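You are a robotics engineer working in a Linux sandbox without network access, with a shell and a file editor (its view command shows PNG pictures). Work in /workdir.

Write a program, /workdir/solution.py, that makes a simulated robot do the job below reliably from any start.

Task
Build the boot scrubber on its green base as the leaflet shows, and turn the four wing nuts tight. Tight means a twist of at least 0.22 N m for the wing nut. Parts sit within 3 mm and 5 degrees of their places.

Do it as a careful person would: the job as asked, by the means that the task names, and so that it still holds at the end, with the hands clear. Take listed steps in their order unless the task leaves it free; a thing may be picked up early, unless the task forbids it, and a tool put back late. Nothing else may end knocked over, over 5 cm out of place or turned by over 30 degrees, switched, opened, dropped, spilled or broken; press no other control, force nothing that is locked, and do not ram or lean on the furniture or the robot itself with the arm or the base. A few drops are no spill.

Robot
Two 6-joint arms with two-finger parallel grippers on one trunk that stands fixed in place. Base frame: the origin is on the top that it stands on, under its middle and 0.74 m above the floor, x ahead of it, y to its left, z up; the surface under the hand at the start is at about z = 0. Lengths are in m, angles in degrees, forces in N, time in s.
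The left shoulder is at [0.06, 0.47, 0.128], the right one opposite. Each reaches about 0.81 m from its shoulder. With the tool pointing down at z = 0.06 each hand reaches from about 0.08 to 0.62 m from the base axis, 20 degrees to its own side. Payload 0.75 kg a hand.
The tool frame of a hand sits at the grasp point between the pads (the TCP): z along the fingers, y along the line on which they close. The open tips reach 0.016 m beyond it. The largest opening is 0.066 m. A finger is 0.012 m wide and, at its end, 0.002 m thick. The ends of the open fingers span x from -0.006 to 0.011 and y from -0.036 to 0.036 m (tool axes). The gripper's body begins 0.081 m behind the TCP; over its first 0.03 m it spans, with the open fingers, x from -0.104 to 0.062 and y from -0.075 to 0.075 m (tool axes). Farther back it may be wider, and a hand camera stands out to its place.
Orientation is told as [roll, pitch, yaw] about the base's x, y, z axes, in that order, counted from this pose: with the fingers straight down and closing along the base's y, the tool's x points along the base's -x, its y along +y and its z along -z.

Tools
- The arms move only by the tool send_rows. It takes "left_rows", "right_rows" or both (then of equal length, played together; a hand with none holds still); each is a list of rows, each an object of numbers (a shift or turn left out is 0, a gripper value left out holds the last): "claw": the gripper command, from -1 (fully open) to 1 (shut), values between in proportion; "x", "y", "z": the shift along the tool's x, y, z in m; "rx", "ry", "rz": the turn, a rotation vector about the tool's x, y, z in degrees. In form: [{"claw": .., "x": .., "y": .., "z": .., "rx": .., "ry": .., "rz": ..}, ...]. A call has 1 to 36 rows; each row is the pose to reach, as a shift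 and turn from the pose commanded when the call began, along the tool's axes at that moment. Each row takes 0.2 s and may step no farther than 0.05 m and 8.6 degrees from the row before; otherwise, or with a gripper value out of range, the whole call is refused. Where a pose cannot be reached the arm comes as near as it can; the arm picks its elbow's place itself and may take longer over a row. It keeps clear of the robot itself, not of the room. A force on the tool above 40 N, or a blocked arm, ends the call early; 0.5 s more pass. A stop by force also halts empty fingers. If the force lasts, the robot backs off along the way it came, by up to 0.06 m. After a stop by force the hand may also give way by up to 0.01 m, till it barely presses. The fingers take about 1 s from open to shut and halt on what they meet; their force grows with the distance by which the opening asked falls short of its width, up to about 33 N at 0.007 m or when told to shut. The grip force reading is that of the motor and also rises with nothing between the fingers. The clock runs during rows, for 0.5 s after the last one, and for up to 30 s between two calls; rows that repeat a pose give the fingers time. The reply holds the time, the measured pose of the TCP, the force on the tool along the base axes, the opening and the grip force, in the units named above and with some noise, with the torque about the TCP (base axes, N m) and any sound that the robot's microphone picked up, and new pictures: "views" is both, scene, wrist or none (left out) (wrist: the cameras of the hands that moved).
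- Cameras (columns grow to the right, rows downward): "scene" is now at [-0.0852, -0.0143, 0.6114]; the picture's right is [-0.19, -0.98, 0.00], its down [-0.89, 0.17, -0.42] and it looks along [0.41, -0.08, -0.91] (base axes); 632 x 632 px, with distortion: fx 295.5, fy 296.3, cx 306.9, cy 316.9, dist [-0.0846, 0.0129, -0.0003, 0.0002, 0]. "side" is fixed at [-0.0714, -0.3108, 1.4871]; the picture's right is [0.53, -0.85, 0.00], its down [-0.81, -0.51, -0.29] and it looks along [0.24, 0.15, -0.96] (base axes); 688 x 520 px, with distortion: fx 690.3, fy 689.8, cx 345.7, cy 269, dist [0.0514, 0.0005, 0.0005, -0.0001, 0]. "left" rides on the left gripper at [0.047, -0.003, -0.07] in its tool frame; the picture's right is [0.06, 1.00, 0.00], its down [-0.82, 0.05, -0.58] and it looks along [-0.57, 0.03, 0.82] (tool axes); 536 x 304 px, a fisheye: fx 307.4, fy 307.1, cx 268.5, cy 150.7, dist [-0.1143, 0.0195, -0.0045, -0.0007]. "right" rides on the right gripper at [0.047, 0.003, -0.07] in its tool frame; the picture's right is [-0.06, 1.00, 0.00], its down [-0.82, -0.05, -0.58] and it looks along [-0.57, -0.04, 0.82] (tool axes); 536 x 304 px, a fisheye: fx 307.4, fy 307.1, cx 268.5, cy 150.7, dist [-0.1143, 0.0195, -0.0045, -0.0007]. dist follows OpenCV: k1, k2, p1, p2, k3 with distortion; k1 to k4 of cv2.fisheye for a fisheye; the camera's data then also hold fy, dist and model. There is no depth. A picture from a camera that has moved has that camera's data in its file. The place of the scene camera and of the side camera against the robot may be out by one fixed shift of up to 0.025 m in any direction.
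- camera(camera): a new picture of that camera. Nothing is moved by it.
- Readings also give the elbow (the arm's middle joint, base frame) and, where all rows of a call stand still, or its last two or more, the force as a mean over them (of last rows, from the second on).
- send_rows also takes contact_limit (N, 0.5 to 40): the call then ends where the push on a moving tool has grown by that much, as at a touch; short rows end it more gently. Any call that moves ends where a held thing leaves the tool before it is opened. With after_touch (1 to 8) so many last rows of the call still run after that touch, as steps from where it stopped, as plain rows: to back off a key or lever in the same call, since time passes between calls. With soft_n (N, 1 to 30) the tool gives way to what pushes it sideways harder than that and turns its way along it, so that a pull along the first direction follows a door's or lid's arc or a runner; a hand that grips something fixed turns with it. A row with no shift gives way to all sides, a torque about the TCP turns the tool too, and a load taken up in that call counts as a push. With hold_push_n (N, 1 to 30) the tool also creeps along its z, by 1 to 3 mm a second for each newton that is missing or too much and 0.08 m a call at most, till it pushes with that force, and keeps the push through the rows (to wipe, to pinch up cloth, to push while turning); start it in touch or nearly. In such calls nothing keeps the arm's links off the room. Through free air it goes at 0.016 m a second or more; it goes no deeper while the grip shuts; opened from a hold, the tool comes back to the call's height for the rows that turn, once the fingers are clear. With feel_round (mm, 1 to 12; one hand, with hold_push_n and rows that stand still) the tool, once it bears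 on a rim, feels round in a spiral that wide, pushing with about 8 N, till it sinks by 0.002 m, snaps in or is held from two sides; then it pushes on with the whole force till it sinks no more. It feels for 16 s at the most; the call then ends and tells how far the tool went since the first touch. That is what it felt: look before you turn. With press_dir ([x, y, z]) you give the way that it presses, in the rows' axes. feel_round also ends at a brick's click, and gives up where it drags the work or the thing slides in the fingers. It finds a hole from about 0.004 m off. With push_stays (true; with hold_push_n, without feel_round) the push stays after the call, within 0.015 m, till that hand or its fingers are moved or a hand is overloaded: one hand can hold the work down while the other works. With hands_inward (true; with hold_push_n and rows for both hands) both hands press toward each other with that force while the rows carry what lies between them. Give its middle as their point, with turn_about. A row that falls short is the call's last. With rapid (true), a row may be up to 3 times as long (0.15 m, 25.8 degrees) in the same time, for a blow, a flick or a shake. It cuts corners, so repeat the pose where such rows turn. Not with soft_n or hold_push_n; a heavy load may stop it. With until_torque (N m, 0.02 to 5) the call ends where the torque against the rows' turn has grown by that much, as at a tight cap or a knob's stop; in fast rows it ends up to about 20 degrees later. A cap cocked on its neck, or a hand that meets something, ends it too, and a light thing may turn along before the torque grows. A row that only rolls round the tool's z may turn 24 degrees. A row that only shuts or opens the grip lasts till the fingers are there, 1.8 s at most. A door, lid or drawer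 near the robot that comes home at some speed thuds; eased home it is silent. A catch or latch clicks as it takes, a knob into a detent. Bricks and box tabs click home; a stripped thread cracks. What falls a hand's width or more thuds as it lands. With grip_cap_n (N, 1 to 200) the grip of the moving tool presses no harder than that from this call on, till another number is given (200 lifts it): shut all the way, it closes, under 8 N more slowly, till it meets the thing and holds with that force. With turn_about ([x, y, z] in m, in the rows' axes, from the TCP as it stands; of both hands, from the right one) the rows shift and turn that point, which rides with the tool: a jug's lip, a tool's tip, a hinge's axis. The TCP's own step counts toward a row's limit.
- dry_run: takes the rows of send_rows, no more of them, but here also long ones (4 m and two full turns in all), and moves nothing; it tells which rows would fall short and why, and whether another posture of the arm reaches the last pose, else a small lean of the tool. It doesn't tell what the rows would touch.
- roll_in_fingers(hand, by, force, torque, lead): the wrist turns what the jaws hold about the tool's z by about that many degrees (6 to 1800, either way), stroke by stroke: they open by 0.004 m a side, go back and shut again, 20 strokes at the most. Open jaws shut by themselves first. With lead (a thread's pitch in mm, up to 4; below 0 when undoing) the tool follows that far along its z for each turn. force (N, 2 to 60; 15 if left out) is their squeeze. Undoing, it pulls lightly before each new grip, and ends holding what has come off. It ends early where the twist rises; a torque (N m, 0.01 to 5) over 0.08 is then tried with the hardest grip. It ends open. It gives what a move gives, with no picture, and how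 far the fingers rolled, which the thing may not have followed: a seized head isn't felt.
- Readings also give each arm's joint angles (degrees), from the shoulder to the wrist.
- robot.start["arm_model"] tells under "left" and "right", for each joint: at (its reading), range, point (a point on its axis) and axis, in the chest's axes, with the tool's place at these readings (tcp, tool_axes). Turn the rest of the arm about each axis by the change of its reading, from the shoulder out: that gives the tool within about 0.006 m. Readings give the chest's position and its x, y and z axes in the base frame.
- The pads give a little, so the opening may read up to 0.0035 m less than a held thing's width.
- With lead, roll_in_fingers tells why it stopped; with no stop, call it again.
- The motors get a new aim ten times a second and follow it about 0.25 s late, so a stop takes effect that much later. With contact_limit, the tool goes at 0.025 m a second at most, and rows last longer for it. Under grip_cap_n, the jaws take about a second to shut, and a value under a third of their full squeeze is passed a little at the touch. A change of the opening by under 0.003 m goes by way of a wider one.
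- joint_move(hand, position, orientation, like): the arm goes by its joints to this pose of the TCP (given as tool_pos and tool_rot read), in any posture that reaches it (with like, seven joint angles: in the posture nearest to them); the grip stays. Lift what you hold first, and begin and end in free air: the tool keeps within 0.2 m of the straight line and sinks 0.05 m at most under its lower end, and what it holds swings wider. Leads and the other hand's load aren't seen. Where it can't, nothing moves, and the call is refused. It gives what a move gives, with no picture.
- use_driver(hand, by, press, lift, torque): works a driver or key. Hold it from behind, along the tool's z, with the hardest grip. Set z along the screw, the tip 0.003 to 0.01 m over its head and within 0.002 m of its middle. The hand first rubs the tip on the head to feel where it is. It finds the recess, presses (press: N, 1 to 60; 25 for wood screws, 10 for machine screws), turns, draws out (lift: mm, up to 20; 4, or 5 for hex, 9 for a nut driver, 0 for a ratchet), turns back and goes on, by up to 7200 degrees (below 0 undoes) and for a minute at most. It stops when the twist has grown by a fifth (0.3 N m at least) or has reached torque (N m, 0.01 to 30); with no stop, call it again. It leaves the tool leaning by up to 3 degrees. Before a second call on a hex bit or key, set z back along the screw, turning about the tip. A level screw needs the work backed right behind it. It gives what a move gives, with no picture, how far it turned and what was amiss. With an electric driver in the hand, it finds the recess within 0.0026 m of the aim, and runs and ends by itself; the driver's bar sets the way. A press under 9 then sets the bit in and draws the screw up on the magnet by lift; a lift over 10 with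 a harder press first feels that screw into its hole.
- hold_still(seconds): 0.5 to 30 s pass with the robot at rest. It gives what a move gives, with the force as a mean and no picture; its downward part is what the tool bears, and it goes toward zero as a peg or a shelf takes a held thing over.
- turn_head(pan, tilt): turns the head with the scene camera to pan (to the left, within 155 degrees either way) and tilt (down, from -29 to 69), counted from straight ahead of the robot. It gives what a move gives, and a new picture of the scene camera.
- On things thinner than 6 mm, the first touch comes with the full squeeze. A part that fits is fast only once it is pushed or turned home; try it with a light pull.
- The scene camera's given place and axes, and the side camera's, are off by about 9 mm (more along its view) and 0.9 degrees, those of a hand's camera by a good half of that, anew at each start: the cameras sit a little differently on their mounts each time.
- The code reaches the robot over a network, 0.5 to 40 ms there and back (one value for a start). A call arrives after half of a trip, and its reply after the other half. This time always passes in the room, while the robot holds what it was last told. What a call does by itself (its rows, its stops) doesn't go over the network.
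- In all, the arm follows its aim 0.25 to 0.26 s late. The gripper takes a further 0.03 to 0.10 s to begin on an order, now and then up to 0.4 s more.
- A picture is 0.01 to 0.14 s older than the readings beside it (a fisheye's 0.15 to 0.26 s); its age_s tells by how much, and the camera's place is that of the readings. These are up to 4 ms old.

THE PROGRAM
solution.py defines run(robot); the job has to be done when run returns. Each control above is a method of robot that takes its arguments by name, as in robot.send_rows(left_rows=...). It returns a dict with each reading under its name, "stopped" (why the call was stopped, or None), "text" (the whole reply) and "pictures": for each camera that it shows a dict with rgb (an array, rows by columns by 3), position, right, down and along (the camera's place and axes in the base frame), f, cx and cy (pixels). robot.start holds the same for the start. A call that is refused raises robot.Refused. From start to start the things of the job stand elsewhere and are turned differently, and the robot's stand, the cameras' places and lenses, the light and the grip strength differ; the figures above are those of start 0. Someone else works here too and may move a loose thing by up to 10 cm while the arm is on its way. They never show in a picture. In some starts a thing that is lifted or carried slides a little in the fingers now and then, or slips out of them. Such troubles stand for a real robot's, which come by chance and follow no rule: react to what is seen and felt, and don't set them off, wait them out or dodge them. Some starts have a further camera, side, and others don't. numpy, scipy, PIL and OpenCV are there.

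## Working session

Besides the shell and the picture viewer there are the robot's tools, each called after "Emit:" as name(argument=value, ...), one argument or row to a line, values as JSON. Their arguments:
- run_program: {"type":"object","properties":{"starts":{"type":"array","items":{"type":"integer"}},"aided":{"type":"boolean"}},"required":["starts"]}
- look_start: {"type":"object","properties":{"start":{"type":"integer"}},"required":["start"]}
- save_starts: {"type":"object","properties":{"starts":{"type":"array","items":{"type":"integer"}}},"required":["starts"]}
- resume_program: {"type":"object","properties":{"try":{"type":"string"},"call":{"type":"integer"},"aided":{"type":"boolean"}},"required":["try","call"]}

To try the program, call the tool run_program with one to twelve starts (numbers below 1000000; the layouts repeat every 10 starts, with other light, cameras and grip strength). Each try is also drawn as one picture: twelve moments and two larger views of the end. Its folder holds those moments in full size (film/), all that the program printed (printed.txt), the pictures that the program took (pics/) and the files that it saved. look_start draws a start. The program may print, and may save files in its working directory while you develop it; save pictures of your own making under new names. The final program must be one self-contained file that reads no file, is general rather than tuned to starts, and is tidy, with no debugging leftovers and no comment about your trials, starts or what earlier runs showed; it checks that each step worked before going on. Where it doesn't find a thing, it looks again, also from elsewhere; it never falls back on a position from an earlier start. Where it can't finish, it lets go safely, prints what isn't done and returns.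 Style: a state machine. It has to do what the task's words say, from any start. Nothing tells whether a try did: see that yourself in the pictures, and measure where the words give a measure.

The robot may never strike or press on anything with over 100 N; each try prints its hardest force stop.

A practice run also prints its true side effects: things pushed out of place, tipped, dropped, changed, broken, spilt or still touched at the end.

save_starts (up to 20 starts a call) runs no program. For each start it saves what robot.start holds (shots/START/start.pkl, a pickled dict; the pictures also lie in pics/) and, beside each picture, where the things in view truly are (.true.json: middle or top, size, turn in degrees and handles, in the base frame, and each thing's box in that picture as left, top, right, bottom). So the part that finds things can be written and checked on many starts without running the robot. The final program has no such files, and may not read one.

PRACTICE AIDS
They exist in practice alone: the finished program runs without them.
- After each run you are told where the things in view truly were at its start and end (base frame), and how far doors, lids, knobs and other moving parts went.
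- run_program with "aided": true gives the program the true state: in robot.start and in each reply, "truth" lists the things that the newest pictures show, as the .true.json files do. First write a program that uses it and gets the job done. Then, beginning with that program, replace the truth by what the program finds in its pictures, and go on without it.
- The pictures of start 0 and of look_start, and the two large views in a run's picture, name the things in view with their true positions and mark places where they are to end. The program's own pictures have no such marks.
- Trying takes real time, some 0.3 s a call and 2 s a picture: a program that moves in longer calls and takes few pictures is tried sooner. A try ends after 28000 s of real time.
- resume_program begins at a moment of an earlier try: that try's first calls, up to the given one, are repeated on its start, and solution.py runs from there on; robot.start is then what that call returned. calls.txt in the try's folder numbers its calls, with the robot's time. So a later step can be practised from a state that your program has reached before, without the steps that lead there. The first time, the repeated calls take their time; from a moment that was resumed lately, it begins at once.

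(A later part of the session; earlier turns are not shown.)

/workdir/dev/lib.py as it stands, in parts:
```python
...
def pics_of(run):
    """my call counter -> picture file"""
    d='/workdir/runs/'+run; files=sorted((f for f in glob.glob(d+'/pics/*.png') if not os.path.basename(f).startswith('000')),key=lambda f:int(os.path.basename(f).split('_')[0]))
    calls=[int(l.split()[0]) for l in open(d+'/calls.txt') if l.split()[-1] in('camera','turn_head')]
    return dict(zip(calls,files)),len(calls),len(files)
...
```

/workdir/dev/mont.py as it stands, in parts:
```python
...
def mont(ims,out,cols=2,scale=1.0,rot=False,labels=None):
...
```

```bash
cd /workdir; sed -n 270,520p src/m_job.py; cat dev/dbg.py dev/e10.py
```

```text
        arm.correct(own.frame @ inverse(arm.mount))
        self.cell.held[arm] = part, inverse(arm.tool) @ part.frame
        if part.kind is NUT:
            self.move.target = self.move.target @ flat_pose(0, 0, 0, gap(part.frame, self.move.target)[5])
        return share(support[:len(sights)])

    def align(self):
        arm, part = self.move.arm, self.move.part
        self.tries += 1
        if self.tries > MOST_TRIES:
            raise Setback("the %s does not go on" % part.kind.name)
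        if self.measure_held(search=True) < 0.33:
            raise Setback("the %s is not seen in the fingers" % part.kind.name)
        way = [self.tool_for(height) for height in (0, self.peg_top() + 0.01)]
        if self.planner.hand_room(arm, Crowd(self.cell.obstacles(arm)), way, arm.opening) < -2.5 * MM:
            raise Setback("the %s has slid too far in the fingers" % part.kind.name)
        level = self.tool_for(self.follow_hand()[2])
        if arm.reaches(level):
            arm.glide(level, 0.04)
        arm.glide(way[1], 0.04)
        self.measure_held(search=True)
        return self.insert

    def threaded(self):
        """Whether all the part's holes are believed to be on their pegs, below the tops."""
        part = self.move.part
        miss = carry(part.frame, part.kind.holes) - carry(raised(self.move.target, self.peg_top()), part.kind.holes)
        return miss[:, 2].max() < -2.5 * MM and norm(miss[:, :2]).max() < 3.5 * MM

    def on_pegs(self):
        if self.measure_held() < 0.5:
            self.measure_held(search=True)
        return self.threaded()

    def feel_around(self, height, radius):
        """Rubs the part over the pegs in a spiral, so that the soft arm drops it in where it fits."""
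        arm, tool, centre = self.move.arm, self.tool_for(height), raised(self.move.target, height)
        lever = abs(self.move.part.kind.holes).max() or np.inf
        steps = [radius * np.sin(angle / 8) ** 0.7
                 * np.array([np.cos(angle), np.sin(angle), 0, 0, 0, 0.7 * np.sin(0.6 * angle) / lever])
                 for angle in np.linspace(0, 8 * np.pi, 34, endpoint=False)] + [np.zeros(6)] * 2
        arm.play([joints_for(arm.side, nudged(centre, step) @ inverse(centre) @ tool) for step in steps], free=False)

    def insert(self):
        arm, part, top = self.move.arm, self.move.part, self.peg_top()
        onward = self.start_nut if part.kind is NUT else self.lower
        arm.glide(self.tool_for(top + 0.005), 0.015)
        arm.glide(self.tool_for(top + 0.002), 0.01)
        arm.settle(self.tool_for(top + 0.002), carry(self.cell.held[arm][1], part.kind.holes), 0.8 * MM, 3)
        arm.glide(self.tool_for(top - 0.0055), 0.008, free=False)
        if self.on_pegs():
            return onward
        self.feel_around(top - 0.005, 3 * MM)
        arm.glide(self.tool_for(top - 0.006), 0.008, free=False)
        if self.on_pegs() or part.kind is NUT:
            return onward
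        arm.glide(self.tool_for(top + 0.012), 0.02, free=False)
        return self.align

    def lower(self):
        arm, part = self.move.arm, self.move.part
        for _ in range(4):
            if not arm.glide(self.tool_for(0.003), 0.03, free=False, contact_limit=20):
                arm.glide(self.tool_for(-0.0015), 0.01, free=False)
            if self.measure_held() < 0.5:
                self.measure_held(search=True)
            height = (carry(part.frame, part.kind.holes) - self.move.target[:3, 3])[:, 2]
            if height.max() < 4 * MM:
                self.let_go(release_opening(self.move.grip))
                return self.verify
            self.feel_around(max(height.mean() - 0.004, -0.001), 1.5 * MM)
        raise Setback("the %s stuck on its way down" % part.kind.name)

    # -- screwing a wing nut on

    def sweep(self, angle, drop, step, **options):
        """Turns the hand clockwise about the stud, from the pose `nut_grip` on, while it sinks by `drop`."""
        arm, axis = self.move.arm, pose(self.move.target[:3, 3])
        tools = [axis @ flat_pose(0, 0, -drop * part, -angle * part) @ inverse(axis) @ self.nut_grip
                 for part in np.linspace(0, 1, int(abs(angle) / step) + 2)[1:]]
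        self.nut_grip = tools[-1]
        return arm.play([joints_for(arm.side, arm.leaned(tool)) for tool in tools], free=False, **options)

    def grip_on_stud(self, height):
        """The pose that holds the nut as it is turned now, with its foot at the given height over the strip."""
        nut = self.move.arm.tool @ self.cell.held[self.move.arm][1]
        spot = self.move.target[:3, 3] + Z * (height + 1 * MM)
        return flat_pose(*spot, yaw_of(nut)) @ self.move.grip.tool

    def start_nut(self):
        """Gives the nut its first turn under a light push, and tries it with a light pull."""
        arm, top = self.move.arm, self.peg_top()
        self.nut_grip = raised(self.move.target, top - 0.0055) @ inverse(self.cell.held[arm][1])
        jammed = self.sweep(LAST_TWIST - arm.reading[5], PITCH, 7.5 * DEG, until_torque=0.25)
        before = arm.tool
        arm.glide(raised(before, 0.006), 0.01, free=False)
        if arm.tool[2, 3] - before[2, 3] < 2.8 * MM and not jammed:
            arm.glide(before, 0.01, free=False)
            self.nut_grip, self.running_torques = self.grip_on_stud(top - 0.005), []
            self.cell.held[arm] = self.move.part, inverse(self.move.grip.tool)
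            return self.run_down
        if arm.glide(raised(before, 0.02), 0.02, free=False, contact_limit=20):
            raise Setback("the wing nut has jammed")
        arm.swing([joints_for(arm.side, self.tool_for(top + 0.014))])
        return self.align

    def return_to_nut(self):
        """Brings the open fingers back around a nut that sits on its stud."""
        arm, nut, grip = self.move.arm, self.move.part, self.move.grip
        height = max(nut.frame[2, 3] - self.move.target[2, 3], 0) + 1 * MM
        tools = [flat_pose(*self.move.target[:3, 3] + Z * height, yaw_of(nut.frame) + half) @ grip.tool for half in (0, np.pi)]
        self.nut_grip = min(tools, key=lambda tool: abs(joints_for(arm.side, arm.leaned(tool))[5] - 70 * DEG))
        self.cell.travel(arm, arm.leaned(raised(self.nut_grip, 0.035)), 0.054)
        if arm.glide(arm.leaned(self.nut_grip), 0.02, contact_limit=20):
            raise Setback("the fingers met something")
        self.cell.held[arm], self.running_torques, self.watching = (nut, inverse(grip.tool)), [], False
        return self.run_down

    def twist_torque(self):
        return self.move.arm.reply[self.move.arm.side + "_wrist_torque"][2]

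    def run_down(self):
        """Takes a new grip half a turn back and turns on, till the nut resists."""
        arm, grip = self.move.arm, self.move.grip
        while len(self.running_torques) < MOST_STROKES:
            arm.set_opening(0.054)
            self.sweep(-np.pi, 0, 20 * DEG, rapid=True)
            arm.settle(arm.leaned(self.nut_grip), PAD[None], 1.2 * MM, 2)
            if not -4.5 * MM < arm.set_opening(0) - grip.width < 4 * MM:
                raise Setback("the fingers did not close on the wing nut")
            height = (self.nut_grip @ inverse(grip.tool) - self.move.target)[2, 3] - 1 * MM
            angle = 90 * DEG - arm.reading[5]
            drop = np.clip(PITCH * angle / (2 * np.pi), 0, max(height, 0))
            stopped = self.sweep(angle, drop, 7 * DEG, until_torque=0.2)
            self.running_torques.append(self.twist_torque())
            if stopped:
                self.nut_grip = self.grip_on_stud(max(height - drop, 0))
                return self.tighten
        raise Setback("the wing nut turns without getting tight")

    def tighten(self):
        """Turns on in small steps till the torque stands well above what the wrist's friction shows."""
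        arm, start = self.move.arm, self.move.arm.reading[5]
        friction = np.clip(np.median(self.running_torques), 0.08, 0.2)
        while arm.reading[5] < min(start + 70 * DEG, LAST_TWIST):
            self.sweep(3.5 * DEG, 0, 1.3 * DEG)
            if self.twist_torque() > friction + TIGHT:
                arm.send([arm.aim] * 3)
                if self.twist_torque() > friction + TIGHT - 0.05:
                    self.let_go(0.05)
                    return self.verify
            if arm.reading[5] < joints_for(arm.side, arm.leaned(self.nut_grip))[5] - arm.offsets[5] - 15 * DEG:
                raise Setback("the wrist does not follow")
        return self.run_down

    # -- checking, recovering and ending

    def verify(self):
        """Draws the hand back and sees that the part lies in its seat."""
        arm, part, target = self.move.arm, self.move.part, self.move.target
        clear = raised(arm.tool, self.planner.hover_height(part.kind, target) + 0.01)
        arm.glide(clear if arm.reaches(clear) else arm.leaned(clear), 0.05)
        sights = self.look_at_work()
        sightings = [(view, part, scene) for view, scene in sights]
        if part.kind is NUT:
            search_pose(sightings, target, (MM, MM, 0.004, 0, 0, 90 * DEG), (MM, MM, MM, 1, 1, 4 * DEG))
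        beliefs = [Belief([part], 2 * MM, 1.5 * DEG), *(Belief([view], 0.8 * MM, 0.2 * DEG) for view, _ in sights)]
        sightings += [(view, body, scene) for view, scene in sights for body in self.landmarks()]
        support = fit(sightings, beliefs, (5, 3, 2))
        miss = norm(carry(part.frame, part.kind.holes) - carry(target, part.kind.holes)).max()
        if share(support[:len(sights)]) < 0.25 or miss > 4.5 * MM:
            raise Setback("the %s is not seen in its seat" % part.kind.name)
        return self.count_in

    def count_in(self):
        self.move.part.seat, self.move.part.frame = self.move.seat, self.move.target
        self.setbacks = self.searches = self.detours = 0
        return self.choose

    def recover(self):
        """Frees the hands, puts down what one of them holds, and has the bench looked at anew."""
        self.surveyed_for = None
        for arm in self.arms:
            self.cell.withdraw(arm)
        if not self.ready:
            return self.get_ready
        for arm, (part, _) in self.cell.held.items():
            spot = self.planner.spot_for(arm, part, self.move.grip, onward=False)
            if spot is None:
                raise Setback("there is no place for the " + part.kind.name)
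            self.move = Move(arm, part, self.move.grip, spot)
            self.cell.held[arm] = part, inverse(self.move.grip.tool)
            return self.lay_down
        move = self.move
        if move and move.seat is not None and move.part.seat is None and move.part in self.bench.parts:
            if norm(move.part.frame[:2, 3] - move.target[:2, 3]) < 0.02:
                return self.look_at_seat
        return self.choose

    def look_at_seat(self):
        """Sees whether a part that has left the fingers over its seat is on its pegs, and goes on from there."""
        arm, part, target = self.move.arm, self.move.part, self.move.target
        arm.correct()
        self.cell.park(self.cell.other(arm))
        ghost = Body(part.solids, raised(target, self.peg_top()))
        if not (self.cell.go_and_see(arm, Body(part.solids, target), self.bench.bodies(part), (0.16, 0.2, 0.25, 0.32),
                                     (35, 48, 62), [ghost], also=ghost.corners())
                and self.bench.find_on_pegs(arm.look(), part, target)):
            part.frame, self.move = flattened(part.frame), None
            return self.choose
        if part.kind is NUT:
            return self.return_to_nut
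        if (carry(part.frame, part.kind.holes) - target[:3, 3])[:, 2].max() > 3 * MM:
            return self.grasp
        return self.count_in

    def give_up(self):
        """Lets go of a part that could not be put down in a free place, as low as it can be brought."""
        for arm in list(self.cell.held):
            del self.cell.held[arm]
            low = raised(arm.tool, PAD[2] - arm.tool[2, 3])
            if arm.reaches(low):
                arm.glide(low, 0.03, free=False, contact_limit=15)
            arm.set_opening(arm.opening + 0.012)
        return self.finish

    def finish(self):
        for arm in self.arms:
            self.cell.withdraw(arm)
        for arm in self.arms:
            self.cell.park(arm)
        return self.report

    def report(self):
        left = ["%d x %s" % (len(self.bench.free_seats(kind)), kind.name)
                for step in STEPS for kind in step if self.bench.free_seats(kind)]
        print("not done: " + ", ".join(left) if left else "the boot scrubber is built and its wing nuts are tight")


def run(robot):
    Builder(robot).run()
from lib import *
SC=np.array([1e3,1e3,1e3,1/DEG,1/DEG,1/DEG])
_log=[None]; CALLS=[0]; NOW=[0.0]; TRUTH={}; _n=[0]
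def log(*a):
    if _log[0] is None: _log[0]=open('log.txt','a')
    print('[%d %.0f c%.0f]'%(CALLS[0],NOW[0],time.process_time()),*[np.round(x,2) if isinstance(x,(np.ndarray,float)) else x for x in a],file=_log[0],flush=True)
class Spy:
    def __init__(s,robot): s._r=robot; s.start=robot.start; s.Refused=robot.Refused; s.last=robot.start
    def __getattr__(s,name):
        f=getattr(s._r,name)
        def g(**k):
            r=f(**k); CALLS[0]+=1; NOW[0]=r.get('time_s',NOW[0]); s.last=r
            if r.get('truth'): TRUTH['now']=r['truth']
            t=r.get('text','')
            if r.get('stopped') or 'out of reach' in t or any(not a.startswith(('left','right','chest','pictures','truth','text','head','time_s','stopped','taken','stops so far')) for a in r): log('!!',name,(r.get('stopped') or '')[:90],{a:b for a,b in r.items() if not a.startswith(('left','right','chest','pictures','truth','text','head','time_s','stopped','stops so far'))},[a for a in r if 'reach' in a])
            return r
        return g
def overlay(view,bodies,scene,scale=1.0):
    im=cv2.resize(np.ascontiguousarray(view.rgb[...,::-1]),None,fx=scale,fy=scale,interpolation=cv2.INTER_CUBIC)
    for b in bodies:
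        e=Edges(view,b,scene)
        if not len(e.points): continue
        off,tr=e.search(2)
        for p,o,t in zip(e.pixels,off,tr):
            c=(0,255,0) if t>0.25 and abs(o)<0.5 else (0,255,255) if t>0.25 and abs(o)<1 else (0,0,255) if t>0.25 else (255,0,255)
            q=(p+0.5)*scale-0.5; cv2.circle(im,(int(q[0]*8),int(q[1]*8)),6,c,-1,cv2.LINE_AA,3)
    return im
def snap(tag,ims):
    h=max(i.shape[0] for i in ims); name='d%03d_%d_%s.jpg'%(CALLS[0],_n[0],tag); _n[0]=(_n[0]+1)%10
    cv2.imwrite(name,np.hstack([np.pad(i,((0,h-i.shape[0]),(0,0),(0,0))) for i in ims]),[1,90]); return name
_fit=fit
def fit(sightings,beliefs,reaches=(6,3,2)):
    s=_fit(sightings,beliefs,reaches); tag=sys._getframe(1).f_code.co_name
    if tag not in ('place_head','find_leaflet','sight_fingers'):
        V=list(dict.fromkeys(v for v,_,_ in sightings))
        name=snap(tag,[overlay(v,[b for w,b,_ in sightings if w is v],[c for w,_,c in sightings if w is v][0],1.5) for v in V])
    else: name=tag
    if tag!='place_head': log('   fit',name,' '.join('%.0f/%.0f'%tuple(x) for x in s),*['| '+' '.join('%.1f'%x for x in b.strain()*b.sigma*SC) for b in beliefs])
    return s
def truth_of(part):
    name=part.kind.name.split()[-2:]; c=carry(part.frame,(lambda p:(p.min(0)+p.max(0))/2)(np.concatenate([s.corners for s in part.solids])))
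    T=[t for t in TRUTH.get('now',[]) if name[0] in t['name']]
    if not T: return 'no truth'
    t=min(T,key=lambda t:norm(np.array(t['centre'])-c))
    return 'truth-est %s yaw %.1f'%(((np.array(t['centre'])-c)*1e3).round(1),wrap(t['yaw']*DEG-yaw_of(part.frame),np.pi/2)/DEG)
def save_state(b):
    c=b.cell; B=b.bench
    pickle.dump(dict(arms=[(a.calibration,a.mount,a.trim,a.finger_sighting,a.base_sightings) for a in b.arms],base=B.base.frame,leaf=[l.frame for l in B.leaflet],head=(B.head_shift,B.head_turn),
        parts=[(p.kind.name,p.frame,p.seat) for p in B.parts],racks=[r.frame for r in B.racks],upset=[k.name for k in B.upset],unexplained=B.unexplained,step=None if b.surveyed_for is None else [k.name for k in b.surveyed_for],calls=CALLS[0]),open('state_%d.pkl'%CALLS[0],'wb'))
def load_state(b,path):
    S=pickle.load(open(path,'rb')); B=b.bench; CALLS[0]=S['calls']
    for a,s in zip(b.arms,S['arms']): a.calibration,a.mount,a.trim,a.finger_sighting,a.base_sightings=s; a.lose_aim()
    B.base=Body(BASE,S['base']); B.leaflet=[Body(LEAFLET,f) for f in S['leaf']]; B.head_shift,B.head_turn=S['head']; B.parts=[]
    for n,f,seat in S['parts']:
        p=Part([k for k in SEARCH_ORDER if k.name==n][0],f); p.seat=seat; B.parts.append(p)
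    b.surveyed_for=[k for k in SEARCH_ORDER if k.name in S['step']] if isinstance(S['step'],list) else None; b.ready=True
    B.upset={k for k in SEARCH_ORDER if k.name in S.get('upset',[])}; B.racks=[Body(RACK,flattened(f)) for f in S.get('racks',[])]; B.unexplained=S.get('unexplained',B.unexplained)
def wrap_log(cls,name,after):
    f=getattr(cls,name)
    def g(self,*a,**k):
        r=f(self,*a,**k); after(self,r,*a,**k); return r
    g.__name__=name; setattr(cls,name,g)
def _glide(arm,r,tool,*a,**k):
    if VERBOSE: log('     glide',arm.side[0],'z %.1f'%(tool[2,3]*1e3),'err',(gap(arm.tool,tool)*SC).round(1),'F',arm.reply[arm.side+'_wrist_force'],'o %.1f'%(arm.opening*1e3),'STOP' if r else '')
VERBOSE=True
wrap_log(Arm,'glide',_glide)
wrap_log(Cell,'survey',lambda c,r,*a,**k:log('stock',' '.join('%s(%d,%d)'%(p.kind.name[:3],*(p.frame[:2,3]*1e3)) for p in c.bench.parts if p.seat is None)))
wrap_log(Cell,'adjust',lambda c,r:log('adjust',r,c.bench.base.frame[:3,3]*1e3,yaw_of(c.bench.base.frame)/DEG))
wrap_log(Builder,'measure_held',lambda b,r,**k:log('  held %.2f'%r,b.watching,'from target',(gap(b.move.part.frame,b.move.target)*SC).round(1),'in hand',(gap(inverse(b.move.grip.tool@b.cell.held[b.move.arm][1]),pose())*SC).round(1)))
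_ag=agreement
def agreement(view,body,scene):
    a=_ag(view,body,scene); log('   agree %.2f'%a,sys._getframe(1).f_code.co_name); return a
MOVES=[]
_send=Arm.send
def send(arm,aims,opening=None,**o):
    before=(NOW[0],arm.aim,arm.reading,arm.aim_age<np.inf); r=_send(arm,aims,opening,**o)
    MOVES.append((arm.side,before,np.array(aims,np.float32),NOW[0],arm.reading,arm.load,bool(r),sys._getframe(1).f_locals.get('free',False),sys._getframe(1).f_locals.get('last'),arm.trim.copy(),o)); return r
Arm.send=send
def drive(robot,resume=None,until=None):
    import traceback
    robot=Spy(robot); t=time.time()
    if resume and 'left' not in robot.start.get('pictures',{}) or resume and 'right' not in robot.start['pictures'] or resume and 'left_tool_pos' not in robot.start:
        r=dict(robot._r.hold_still(seconds=0.5)); r['pictures']={s:robot._r.camera(camera=s)['pictures'][s] for s in SHOULDERS}; robot.start=r
    b=Builder(robot); state=b.get_ready
    if resume: load_state(b,resume); b.cell.adjust(); CALLS[0]+=3; state=b.choose
    while state:
        name=state.__name__
        if name=='choose': save_state(b)
        if until and until(b,name): break
        m=b.move; log('==',name,*([m.arm.side,m.part.kind.name,'seat',m.seat,'tilt %.0f'%(m.grip.tilt/DEG),'at',(m.part.frame[:3,3]*1e3).round(),round(yaw_of(m.part.frame)/DEG),'to',(m.target[:2,3]*1e3).round()] if name in('inspect','grasp','draw_near') else []))
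        def logged():
            try: return state()
            except Exception as e:
                log('SETBACK',name,repr(e),'' if isinstance(e,Setback) else traceback.format_exc()); raise
        logged.__name__=name
        try:
            if name in('finish','report'): state=b.advance(state)
            else: state=b.advance(logged)
        except Exception: print('CRASH',traceback.format_exc()[-300:]); break
    print('t %.0f calls %d'%(NOW[0],CALLS[0]))
    log('real %.0f'%(time.time()-t)); pickle.dump(MOVES,open('moves.pkl','wb')); return b
wrap_log(Builder,'twist_torque',lambda b,r:log('    torque',r,'J6 %.1f'%(b.move.arm.reading[5]/DEG),'z %.1f'%((b.move.arm.tool@inverse(b.move.grip.tool)-b.move.target)[2,3]*1e3),'o %.1f'%(b.move.arm.opening*1e3),'F',b.move.arm.reply[b.move.arm.side+'_wrist_force']))
wrap_log(Bench,'still_there',lambda B,r,*a:log('  still_there',r))
wrap_log(Bench,'pinpoint',lambda B,r,v,p,*a:log('  pinpoint',r,(p.frame[:3,3]*1e3).round(1),round(yaw_of(p.frame)/DEG,1)))
wrap_log(Builder,'on_pegs',lambda b,r:log('  on_pegs',r))
wrap_log(Builder,'feel_around',lambda b,r,*a:log('  FEEL',a))
wrap_log(Arm,'set_opening',lambda a,r,o:log('     open',a.side[0],'%.1f -> %.1f'%(o*1e3,r*1e3)))
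wrap_log(Cell,'go_and_see',lambda c,r,arm,*a,**k:log('  go_and_see',arm.side[0],r))
from dbg import *
RESUME=None
def run(robot): drive(robot,RESUME)
```

```bash
cd /workdir; cat dev/lib.py dev/e11.py dev/t28.py dev/mk.py; ls runs/021_start42 | head -100 | tr '\n' ' '; grep -n "nut" runs/021_start42/log.txt | head -30
```

```text
import glob,pickle,os,sys,json,time
SRC='/workdir/src'
def source(upto='z'):
    return ''.join(open(f).read() for f in sorted(glob.glob(SRC+'/[a-z]_*.py')) if os.path.basename(f)[0]<=upto)
for _f in sorted(glob.glob(SRC+'/[a-z]_*.py')): exec(compile(open(_f).read(),_f,'exec'))
np.set_printoptions(precision=3,suppress=True,linewidth=170)
from mont import mont
def draw(view,bodies,scene,scale=2,reach=2,crop=None,gamma=1.0):
    im=np.clip((view.rgb[...,::-1]/255)**gamma*255,0,255).astype(np.uint8)
    im=cv2.resize(im,None,fx=scale,fy=scale,interpolation=cv2.INTER_CUBIC)
    for b in bodies:
        e=Edges(view,b,scene)
        if not len(e.points): continue
        off,tr=e.search(reach)
        for p,o,t in zip(e.pixels,off,tr):
            c=(0,255,0) if t>0.25 and abs(o)<0.5 else (0,255,255) if t>0.25 and abs(o)<1 else (0,0,255) if t>0.25 else (255,0,255)
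            q=(p+0.5)*scale-0.5
            cv2.circle(im,(int(q[0]*8),int(q[1]*8)),8,c,-1,cv2.LINE_AA,3)
    if crop is not None:
        x0,y0,x1,y1=[max(0,int(c*scale)) for c in crop]; im=im[y0:y1,x0:x1]
    return im
R0=np.diag([-1.,1,-1])
def tool(r,side): return pose(r[side+'_tool_pos'],Rotation.from_euler('xyz',r[side+'_tool_rot'],degrees=True).as_matrix()@R0)
PAL=np.array([(200,200,200),(0,160,0),(60,140,220),(0,0,0),(0,0,255),(0,255,255),(80,80,80),(255,0,255),(255,255,255),(255,120,0),(255,120,0),(255,120,0)],np.uint8)
def pics_of(run):
    """my call counter -> picture file"""
    d='/workdir/runs/'+run; files=sorted((f for f in glob.glob(d+'/pics/*.png') if not os.path.basename(f).startswith('000')),key=lambda f:int(os.path.basename(f).split('_')[0]))
    calls=[int(l.split()[0]) for l in open(d+'/calls.txt') if l.split()[-1] in('camera','turn_head')]
    return dict(zip(calls,files)),len(calls),len(files)
def load_pic(f):
    p=json.load(open(f[:-4]+'.json')); p['rgb']=cv2.imread(f)[...,::-1]; return p
from dbg import *
def run(robot):
    n=int(abs(robot.start['left_tool_pos'][0]*1e4+robot.start['right_tool_pos'][1]*1e4)); rng=np.random.default_rng(n)
    queue=[BLACK_SOLE,NUT,SPACER,SIDE,BAR,NUT,RED_SOLE,NUT]; S=dict(topples=0,looks=0,focus=None)
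    def nxt(b): queue.pop(0); S.update(topples=0,looks=0,focus=None); b.setbacks=b.searches=b.detours=0; b.bench.upset.clear(); log('#### NEXT',queue[0].name if queue else None)
    Builder.wanted_kinds=lambda b:queue[:1]
    _best=Planner.best_move
    def best_move(p,parts,arms,clearing=None):
        if S['focus'] is not None and len(parts)>1: parts=[min(parts,key=lambda q:norm(q.frame[:2,3]-S['focus']))]
        far=[q for q in parts if min(norm(q.frame[:2,3]-s[:2]) for s in SHOULDERS.values())>0.7 and q.kind is BLACK_SOLE]
        if far: return p.drag(far,arms)
        return p.relay(parts,arms)
    Planner.best_move=best_move
    _lay=Builder.lay_down; _grasp=Builder.grasp; _search=Builder.search
    def grasp(b):
        part=b.move.part; log('#### grasp',part.kind.name,'upright',part.upright,'topples',S['topples'],truth_of(part))
        if part.upright and S['topples']: nxt(b); return b.choose
        S['looks']+=1
        if S['looks']>4: nxt(b); return b.choose
        return _grasp(b)
    def search(b):
        S['looks']+=2
        if S['looks']>5: nxt(b); return b.choose
        return _search(b)
    def lay_down(b):
        arm,part=b.move.arm,b.move.part
        if not part.upright or S['topples']: S['focus']=b.move.target[:2,3]; return _lay(b)
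        b.cell.travel(arm,b.tool_for(0.07)); T=arm.tool; c=pose(carry(T,PAD))
        sides=[-1,1] if part.kind not in (SIDE,BAR) else [1] if part.kind is SIDE else [-1]
        ways=[c@pose(rotation=turn((T@b.cell.held[arm][1])[:3,0]*s*a*DEG))@inverse(c)@T for a in (62,55,48,40) for s in rng.permutation(sides)]
        W=next((w for w in ways if arm.reaches(w)),T)
        arm.swing([joints_for(arm.side,W)]); S['topples']+=1; S['focus']=arm.tool[:2,3]
        arm.set_opening(0.06); arm.glide(raised(backed_off(arm.tool,0.04),0.03),0.1)
        raise Setback('toppled on purpose')
    Builder.grasp,Builder.lay_down,Builder.search=grasp,lay_down,search
    drive(robot)
from t22 import *
from dbg import load_state
import dbg
b=layout(0); load_state(b,'../runs/020_start30/state_282.pkl'); B=b.bench; arm=b.arms[0]
part=Part(BAR,flat_pose(.2549,.3646,-.001,-173.9*DEG)); B.parts=[p for p in B.parts if p.seat is not None]+[part]
m=b.planner.best_move([part],[arm]); print(m.grip.tilt/DEG,m.seat,arm.offsets/DEG)
for h in (0,0.05,0.113,0.123,0.14,0.15):
    for d in (0,0.03,0.06,0.09):
        T=raised(m.target@m.grip.tool,h); T=pose(unit((SHOULDERS['left']-T[:3,3])*(1,1,0))*d)@T
        print(h,d,(joints_for('left',T)-arm.offsets)/DEG,arm.reaches(T,5*DEG))
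"""mk.py exp.py: builds a stand-alone solution.py from src + dev helpers + the experiment"""
import sys,re,glob
src=''.join(open(f).read() for f in sorted(glob.glob('/workdir/src/[a-z]_*.py')))
extra='''
import pickle,time,os,sys
np.set_printoptions(precision=3,suppress=True,linewidth=170)
R0=np.diag([-1.,1,-1])
def tool(r,side): return pose(r[side+'_tool_pos'],Rotation.from_euler('xyz',r[side+'_tool_rot'],degrees=True).as_matrix()@R0)
'''
for f in sys.argv[1:]:
    t=open(f).read().split("if __name__==")[0]
    extra+=re.sub(r'^from (lib|dbg|kin|t\d+|e\d+) import \*\n','',t,flags=re.M)
open('/workdir/solution.py','w').write(src+(extra if sys.argv[1:] else ''))
calls.txt d020_0_find_base.jpg d023_1_sight_base.jpg d025_2_sight_base.jpg d027_3_sight_base.jpg d030_4_sight_base.jpg d032_5_sight_base.jpg d037_6_sight_base.jpg d039_7_sight_base.jpg d042_8_sight_base.jpg d045_9_sight_base.jpg d047_0_sight_base.jpg d054_1_try_posture.jpg d070_2_try_posture.jpg d072_3_still_there.jpg d081_4_try_posture.jpg d084_5_still_there.jpg d101_6_try_posture.jpg d108_0_try_posture.jpg d108_1_try_posture.jpg d108_2_try_posture.jpg d108_7_try_posture.jpg d108_8_try_posture.jpg d108_9_try_posture.jpg d110_3_still_there.jpg d135_0_try_posture.jpg d135_1_try_posture.jpg d135_2_try_posture.jpg d135_3_try_posture.jpg d135_4_try_posture.jpg d135_5_try_posture.jpg d135_6_try_posture.jpg d135_7_try_posture.jpg d135_8_try_posture.jpg d135_9_try_posture.jpg d144_6_try_posture.jpg d146_7_still_there.jpg d165_0_try_posture.jpg d165_8_try_posture.jpg d165_9_try_posture.jpg d173_1_try_posture.jpg d173_2_try_posture.jpg d173_3_try_posture.jpg d184_4_try_posture.jpg d186_5_still_there.jpg d213_6_try_posture.jpg d213_7_try_posture.jpg d221_8_try_posture.jpg d221_9_try_posture.jpg d223_0_still_there.jpg d240_1_try_posture.jpg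 d240_2_try_posture.jpg d240_3_try_posture.jpg d240_4_try_posture.jpg d242_5_still_there.jpg d256_6_try_posture.jpg d256_7_try_posture.jpg d256_8_try_posture.jpg d256_9_try_posture.jpg d258_0_still_there.jpg d276_1_try_posture.jpg d276_2_try_posture.jpg d276_3_try_posture.jpg d276_4_try_posture.jpg d278_5_still_there.jpg d291_6_try_posture.jpg d291_7_try_posture.jpg d291_8_try_posture.jpg d291_9_try_posture.jpg d297_0_try_posture.jpg d297_1_try_posture.jpg d297_2_try_posture.jpg d297_3_try_posture.jpg d297_4_try_posture.jpg d297_5_try_posture.jpg d299_6_still_there.jpg d319_0_try_posture.jpg d319_1_try_posture.jpg d319_2_try_posture.jpg d319_3_try_posture.jpg d319_4_try_posture.jpg d319_5_try_posture.jpg d319_6_try_posture.jpg d319_7_try_posture.jpg d319_8_try_posture.jpg d319_9_try_posture.jpg d328_9_try_posture.jpg d330_0_still_there.jpg d346_1_try_posture.jpg d353_2_try_posture.jpg d353_3_try_posture.jpg d353_4_try_posture.jpg d353_5_try_posture.jpg d353_6_try_posture.jpg d353_7_try_posture.jpg d355_8_still_there.jpg d363_0_try_posture.jpg d363_1_try_posture.jpg d363_2_try_posture.jpg d363_3_try_posture.jpg 77:[101 279 c16] #### NEXT wing nut
80:[105 291 c18] == inspect right wing nut seat None tilt 0 at [ 483. -544.    0.] 171 to [140.   0.]
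89:[108 302 c19] == grasp right wing nut seat None tilt 0 at [ 478. -529.   -0.] 112 to [140.   0.]
90:[108 302 c19] #### grasp wing nut upright True topples 0 truth-est [-57.9  56.    0.5] yaw 13.7
111:[132 366 c21] == inspect right wing nut seat None tilt 8 at [516. -91.   0.] 0 to [140.   0.]
156:[135 380 c23] == grasp right wing nut seat None tilt 8 at [507. -87.  -0.] 87 to [140.   0.]
157:[135 380 c23] #### grasp wing nut upright True topples 1 truth-est [ -31.1 -262.5    0.6] yaw -16.1
343:[291 834 c53] #### NEXT wing nut
346:[295 849 c54] == inspect right wing nut seat None tilt 0 at [ 419. -484.    0.] 171 to [100.   0.]
355:[297 856 c55] == grasp right wing nut seat None tilt 0 at [ 416. -469.    0.] 47 to [100.   0.]
356:[297 856 c55] #### grasp wing nut upright True topples 0 truth-est [ 4.2 -4.2  0.5] yaw -11.3
372:[316 910 c57] == inspect right wing nut seat None tilt 0 at [99. -2.  0.] 9 to [80. 50.]
417:[319 923 c60] == grasp right wing nut seat None tilt 0 at [93. -7. -0.] -114 to [100.  50.]
418:[319 923 c60] #### grasp wing nut upright True topples 1 truth-est [10.3 -1.3  0.6] yaw 0.3
449:[346 996 c63] #### NEXT wing nut
452:[350 1008 c65] == inspect right wing nut seat None tilt 0 at [ 475. -360.    0.] 171 to [ 80. -50.]
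461:[353 1019 c66] == grasp right wing nut seat None tilt 0 at [ 470. -347.   -0.] -27 to [ 80. -50.]
462:[353 1019 c66] #### grasp wing nut upright True topples 0 truth-est [ 6.  -2.5  0.5] yaw 8.4
465:[355 1024 c66] SETBACK grasp Setback('the wing nut has been moved') 
470:[360 1038 c67] == inspect right wing nut seat None tilt 0 at [ 471. -356.    0.] 171 to [ 80. -50.]
479:[363 1048 c68] == grasp right wing nut seat None tilt 0 at [ 470. -347.    0.] 152 to [ 80. -50.]
480:[363 1048 c68] #### grasp wing nut upright True topples 0 truth-est [ 6.  -1.8  0.5] yaw 8.5
483:[366 1055 c68] SETBACK grasp Setback('the wing nut has been moved') 
488:[371 1068 c70] == inspect right wing nut seat None tilt 0 at [95. -0.  0.] 85 to [80. 75.]
497:[374 1084 c71] == grasp right wing nut seat None tilt 0 at [93. -8. -0.] 73 to [100.  50.]
498:[374 1084 c71] #### grasp wing nut upright True topples 0 truth-est [10.1  0.4  0.8] yaw -7.1
```

```bash
cd /workdir; sed -n 452,500p runs/021_start42/log.txt | cut -c1-200; cat dev/mont.py; ls runs/021_start42/d35[35]* runs/021_start42/d36[36]*
```

```text
[350 1008 c65] == inspect right wing nut seat None tilt 0 at [ 475. -360.    0.] 171 to [ 80. -50.]
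[352 1019 c65]   go_and_see r True
[353 1019 c65]    fit d353_2_try_posture.jpg 35/69 | -0.0 -0.1 -0.0 0.0 0.0 -1.9
[353 1019 c65]    fit d353_3_try_posture.jpg 26/65 | 0.2 -0.2 -0.0 0.0 0.0 -0.7
[353 1019 c65]    fit d353_4_try_posture.jpg 22/63 | -0.3 -0.2 -0.0 0.0 0.0 -0.4
[353 1019 c66]    fit d353_5_try_posture.jpg 25/62 | -0.2 0.1 -0.1 0.0 -0.0 0.7
[353 1019 c66]    fit d353_6_try_posture.jpg 28/62 | -0.2 -0.2 -0.0 0.0 -0.0 2.6
[353 1019 c66]    fit d353_7_try_posture.jpg 41/69 | 0.1 0.3 -0.0 0.0 -0.0 -0.5
[353 1019 c66]   pinpoint True [ 470.  -346.5   -0. ] -27.4
[353 1019 c66] == grasp right wing nut seat None tilt 0 at [ 470. -347.   -0.] -27 to [ 80. -50.]
[353 1019 c66] #### grasp wing nut upright True topples 0 truth-est [ 6.  -2.5  0.5] yaw 8.4
[355 1024 c66]    fit d355_8_still_there.jpg 22/77 | 0.2 1.3 -0.0 -0.0 0.0 -4.5
[355 1024 c66]   still_there False
[355 1024 c66] SETBACK grasp Setback('the wing nut has been moved') 
[355 1024 c66] == recover
[356 1026 c66]      open r 39.6 -> 39.8
[356 1026 c66] == choose
[360 1038 c67] stock sid(265,-236) sid(159,-9) red(355,404) red(291,234) bla(647,158) bla(83,248) cov(275,-456) cov(295,-524) scr(472,216) scr(1,-196) spa(83,-130) spa(641,-192) win(123,-296) win(515,
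[360 1038 c67] == inspect right wing nut seat None tilt 0 at [ 471. -356.    0.] 171 to [ 80. -50.]
[362 1048 c68]   go_and_see r True
[363 1048 c68]    fit d363_9_try_posture.jpg 36/70 | 0.4 -0.3 0.0 -0.0 -0.0 -1.3
[363 1048 c68]    fit d363_0_try_posture.jpg 33/70 | 0.9 -0.4 0.0 0.0 -0.0 -4.1
[363 1048 c68]    fit d363_1_try_posture.jpg 22/64 | 0.2 0.1 -0.0 0.0 0.0 -1.2
[363 1048 c68]    fit d363_2_try_posture.jpg 22/62 | -0.4 -0.8 -0.0 0.0 -0.0 0.1
[363 1048 c68]    fit d363_3_try_posture.jpg 24/63 | -0.8 -0.3 -0.0 0.0 -0.0 1.8
[363 1048 c68]    fit d363_4_try_posture.jpg 24/63 | 0.2 0.0 -0.1 0.0 -0.0 1.6
[363 1048 c68]   pinpoint True [ 470.  -347.2    0. ] 152.5
[363 1048 c68] == grasp right wing nut seat None tilt 0 at [ 470. -347.    0.] 152 to [ 80. -50.]
[363 1048 c68] #### grasp wing nut upright True topples 0 truth-est [ 6.  -1.8  0.5] yaw 8.5
[366 1055 c68]    fit d366_5_still_there.jpg 20/77 | 0.5 0.1 0.0 -0.0 0.0 1.2
[366 1055 c68]   still_there False
[366 1055 c68] SETBACK grasp Setback('the wing nut has been moved') 
[366 1055 c68] == recover
[367 1056 c68]      open r 39.6 -> 39.8
[367 1056 c68] == choose
[371 1068 c70] stock sid(265,-236) sid(159,-9) red(345,404) red(289,232) bla(647,156) bla(83,248) cov(283,-516) cov(283,-468) scr(472,216) scr(4,-206) spa(83,-130) spa(641,-192) win(127,-298) win(31,-
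[371 1068 c70] == inspect right wing nut seat None tilt 0 at [95. -0.  0.] 85 to [80. 75.]
[373 1084 c70]   go_and_see r True
[374 1084 c70]    fit d374_6_try_posture.jpg 43/73 | -0.4 0.5 -0.3 -0.0 -0.0 -0.4
[374 1084 c70]    fit d374_7_try_posture.jpg 43/71 | 0.4 0.2 -0.3 -0.0 0.0 -1.7
[374 1084 c70]    fit d374_8_try_posture.jpg 31/65 | -0.2 0.2 -0.3 -0.0 0.0 -0.5
[374 1084 c71]    fit d374_9_try_posture.jpg 31/66 | 0.7 0.2 -0.3 -0.0 0.0 0.5
[374 1084 c71]    fit d374_0_try_posture.jpg 31/65 | 0.3 -0.5 -0.3 -0.0 0.0 0.2
[374 1084 c71]    fit d374_1_try_posture.jpg 31/68 | 0.1 0.3 -0.3 0.0 0.0 -1.0
[374 1084 c71]   pinpoint True [92.9 -8.4 -0.3] 73.1
[374 1084 c71] == grasp right wing nut seat None tilt 0 at [93. -8. -0.] 73 to [100.  50.]
[374 1084 c71] #### grasp wing nut upright True topples 0 truth-est [10.1  0.4  0.8] yaw -7.1
[376 1090 c71]    fit d376_2_still_there.jpg 48/74 | 0.0 0.9 0.1 -0.0 0.0 -6.4
[376 1090 c71]   still_there True
import sys,cv2,numpy as np
def mont(ims,out,cols=2,scale=1.0,rot=False,labels=None):
    L=[]
    for k,im in enumerate(ims):
        name=None
        if isinstance(im,str): name=im.split('/')[-1]; im=cv2.imread(im)
        if rot: im=im[::-1,::-1]
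        im=cv2.resize(np.ascontiguousarray(im),None,fx=scale,fy=scale,interpolation=cv2.INTER_CUBIC if scale>1 else cv2.INTER_AREA)
        if labels: name=labels[k]
        if name: cv2.putText(im,name,(3,14),0,0.45,(0,255,255),1)
        L.append(im)
    h=max(i.shape[0] for i in L); w=max(i.shape[1] for i in L)
    rows=(len(L)+cols-1)//cols
    M=np.zeros((rows*h,cols*w,3),np.uint8)
    for k,i in enumerate(L): M[k//cols*h:k//cols*h+i.shape[0],k%cols*w:k%cols*w+i.shape[1]]=i
    cv2.imwrite(out,M)
if __name__=='__main__':
    a=sys.argv
    mont(a[5:],a[1],int(a[2]),float(a[3]),a[4]=='r')
runs/021_start42/d353_2_try_posture.jpg
runs/021_start42/d353_3_try_posture.jpg
runs/021_start42/d353_4_try_posture.jpg
runs/021_start42/d353_5_try_posture.jpg
runs/021_start42/d353_6_try_posture.jpg
runs/021_start42/d353_7_try_posture.jpg
runs/021_start42/d355_8_still_there.jpg
runs/021_start42/d363_0_try_posture.jpg
runs/021_start42/d363_1_try_posture.jpg
runs/021_start42/d363_2_try_posture.jpg
runs/021_start42/d363_3_try_posture.jpg
runs/021_start42/d363_4_try_posture.jpg
runs/021_start42/d363_9_try_posture.jpg
runs/021_start42/d366_5_still_there.jpg
```

```bash
cd /workdir/dev; python3 mont.py ../v/a.png 2 1 n ../runs/021_start42/d353_7_try_posture.jpg ../runs/021_start42/d355_8_still_there.jpg ../runs/021_start42/d374_6_try_posture.jpg ../runs/021_start42/d376_2_still_there.jpg
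```

```text
(no output)
```

View /workdir/v/a.png

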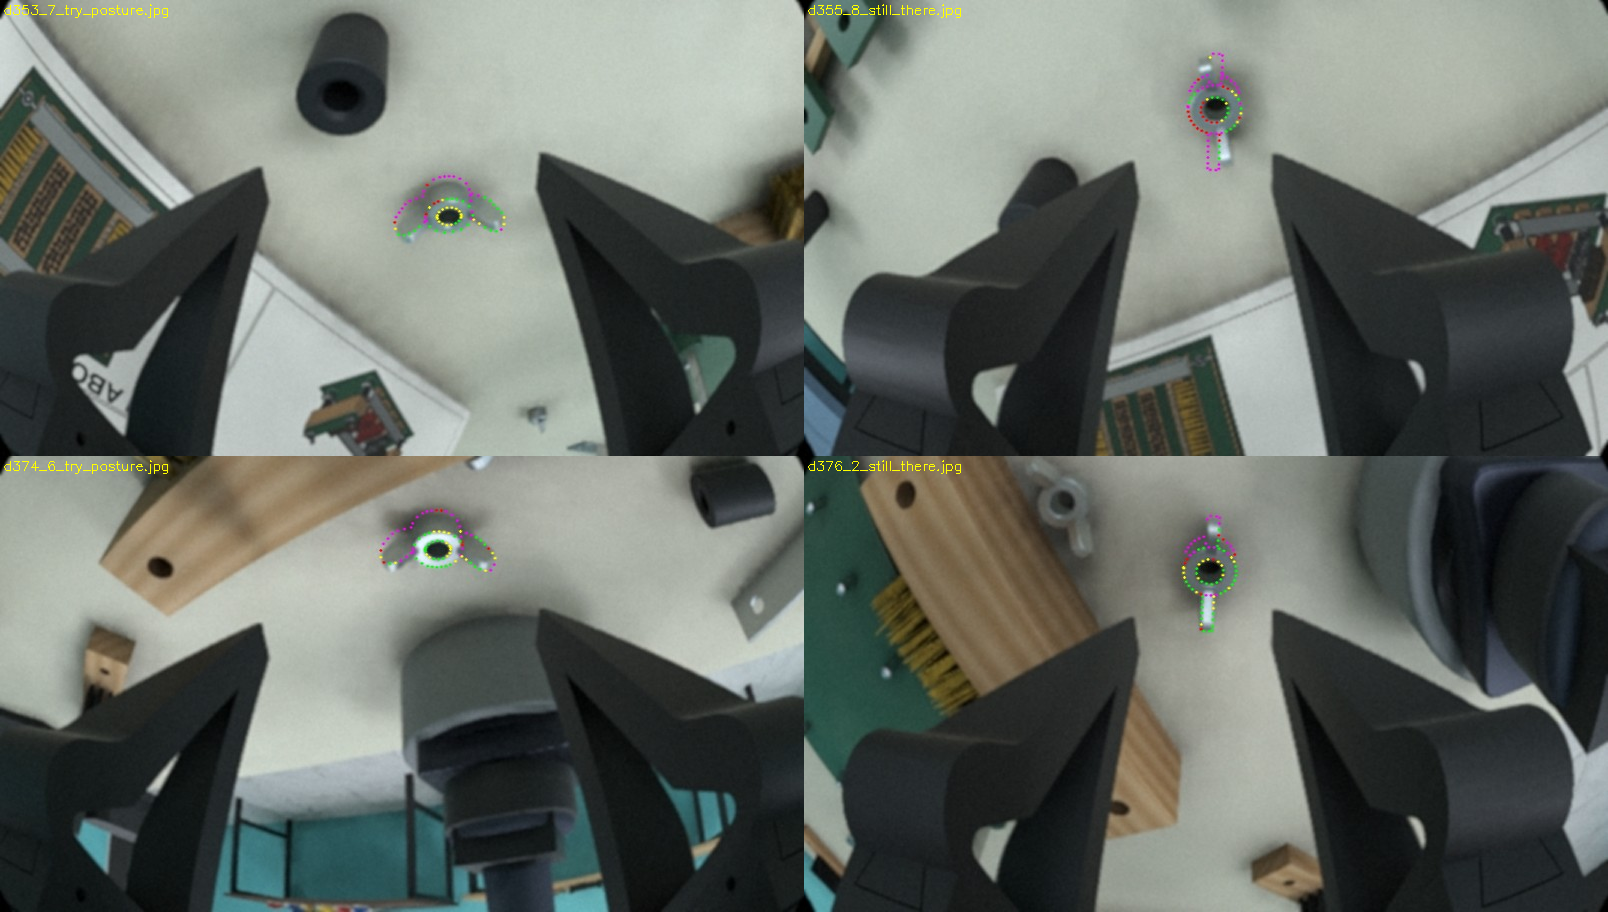

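```bash
cd /workdir/dev; cat > t30.py <<'E'
from lib import *
P,_,_=pics_of('021_start42')
ims=[]
for c,(x,y) in ((353,(300,140)),(355,(274,72)),(374,(292,58)),(376,(271,78))):
    im=cv2.imread(P[c]); ims.append(cv2.resize(im[max(y-50,0):y+50,x-50:x+50],None,fx=4,fy=4,interpolation=cv2.INTER_CUBIC))
mont(ims,'../v/a.png',4)
E
python3 t30.py
```

```text
(no output)
```

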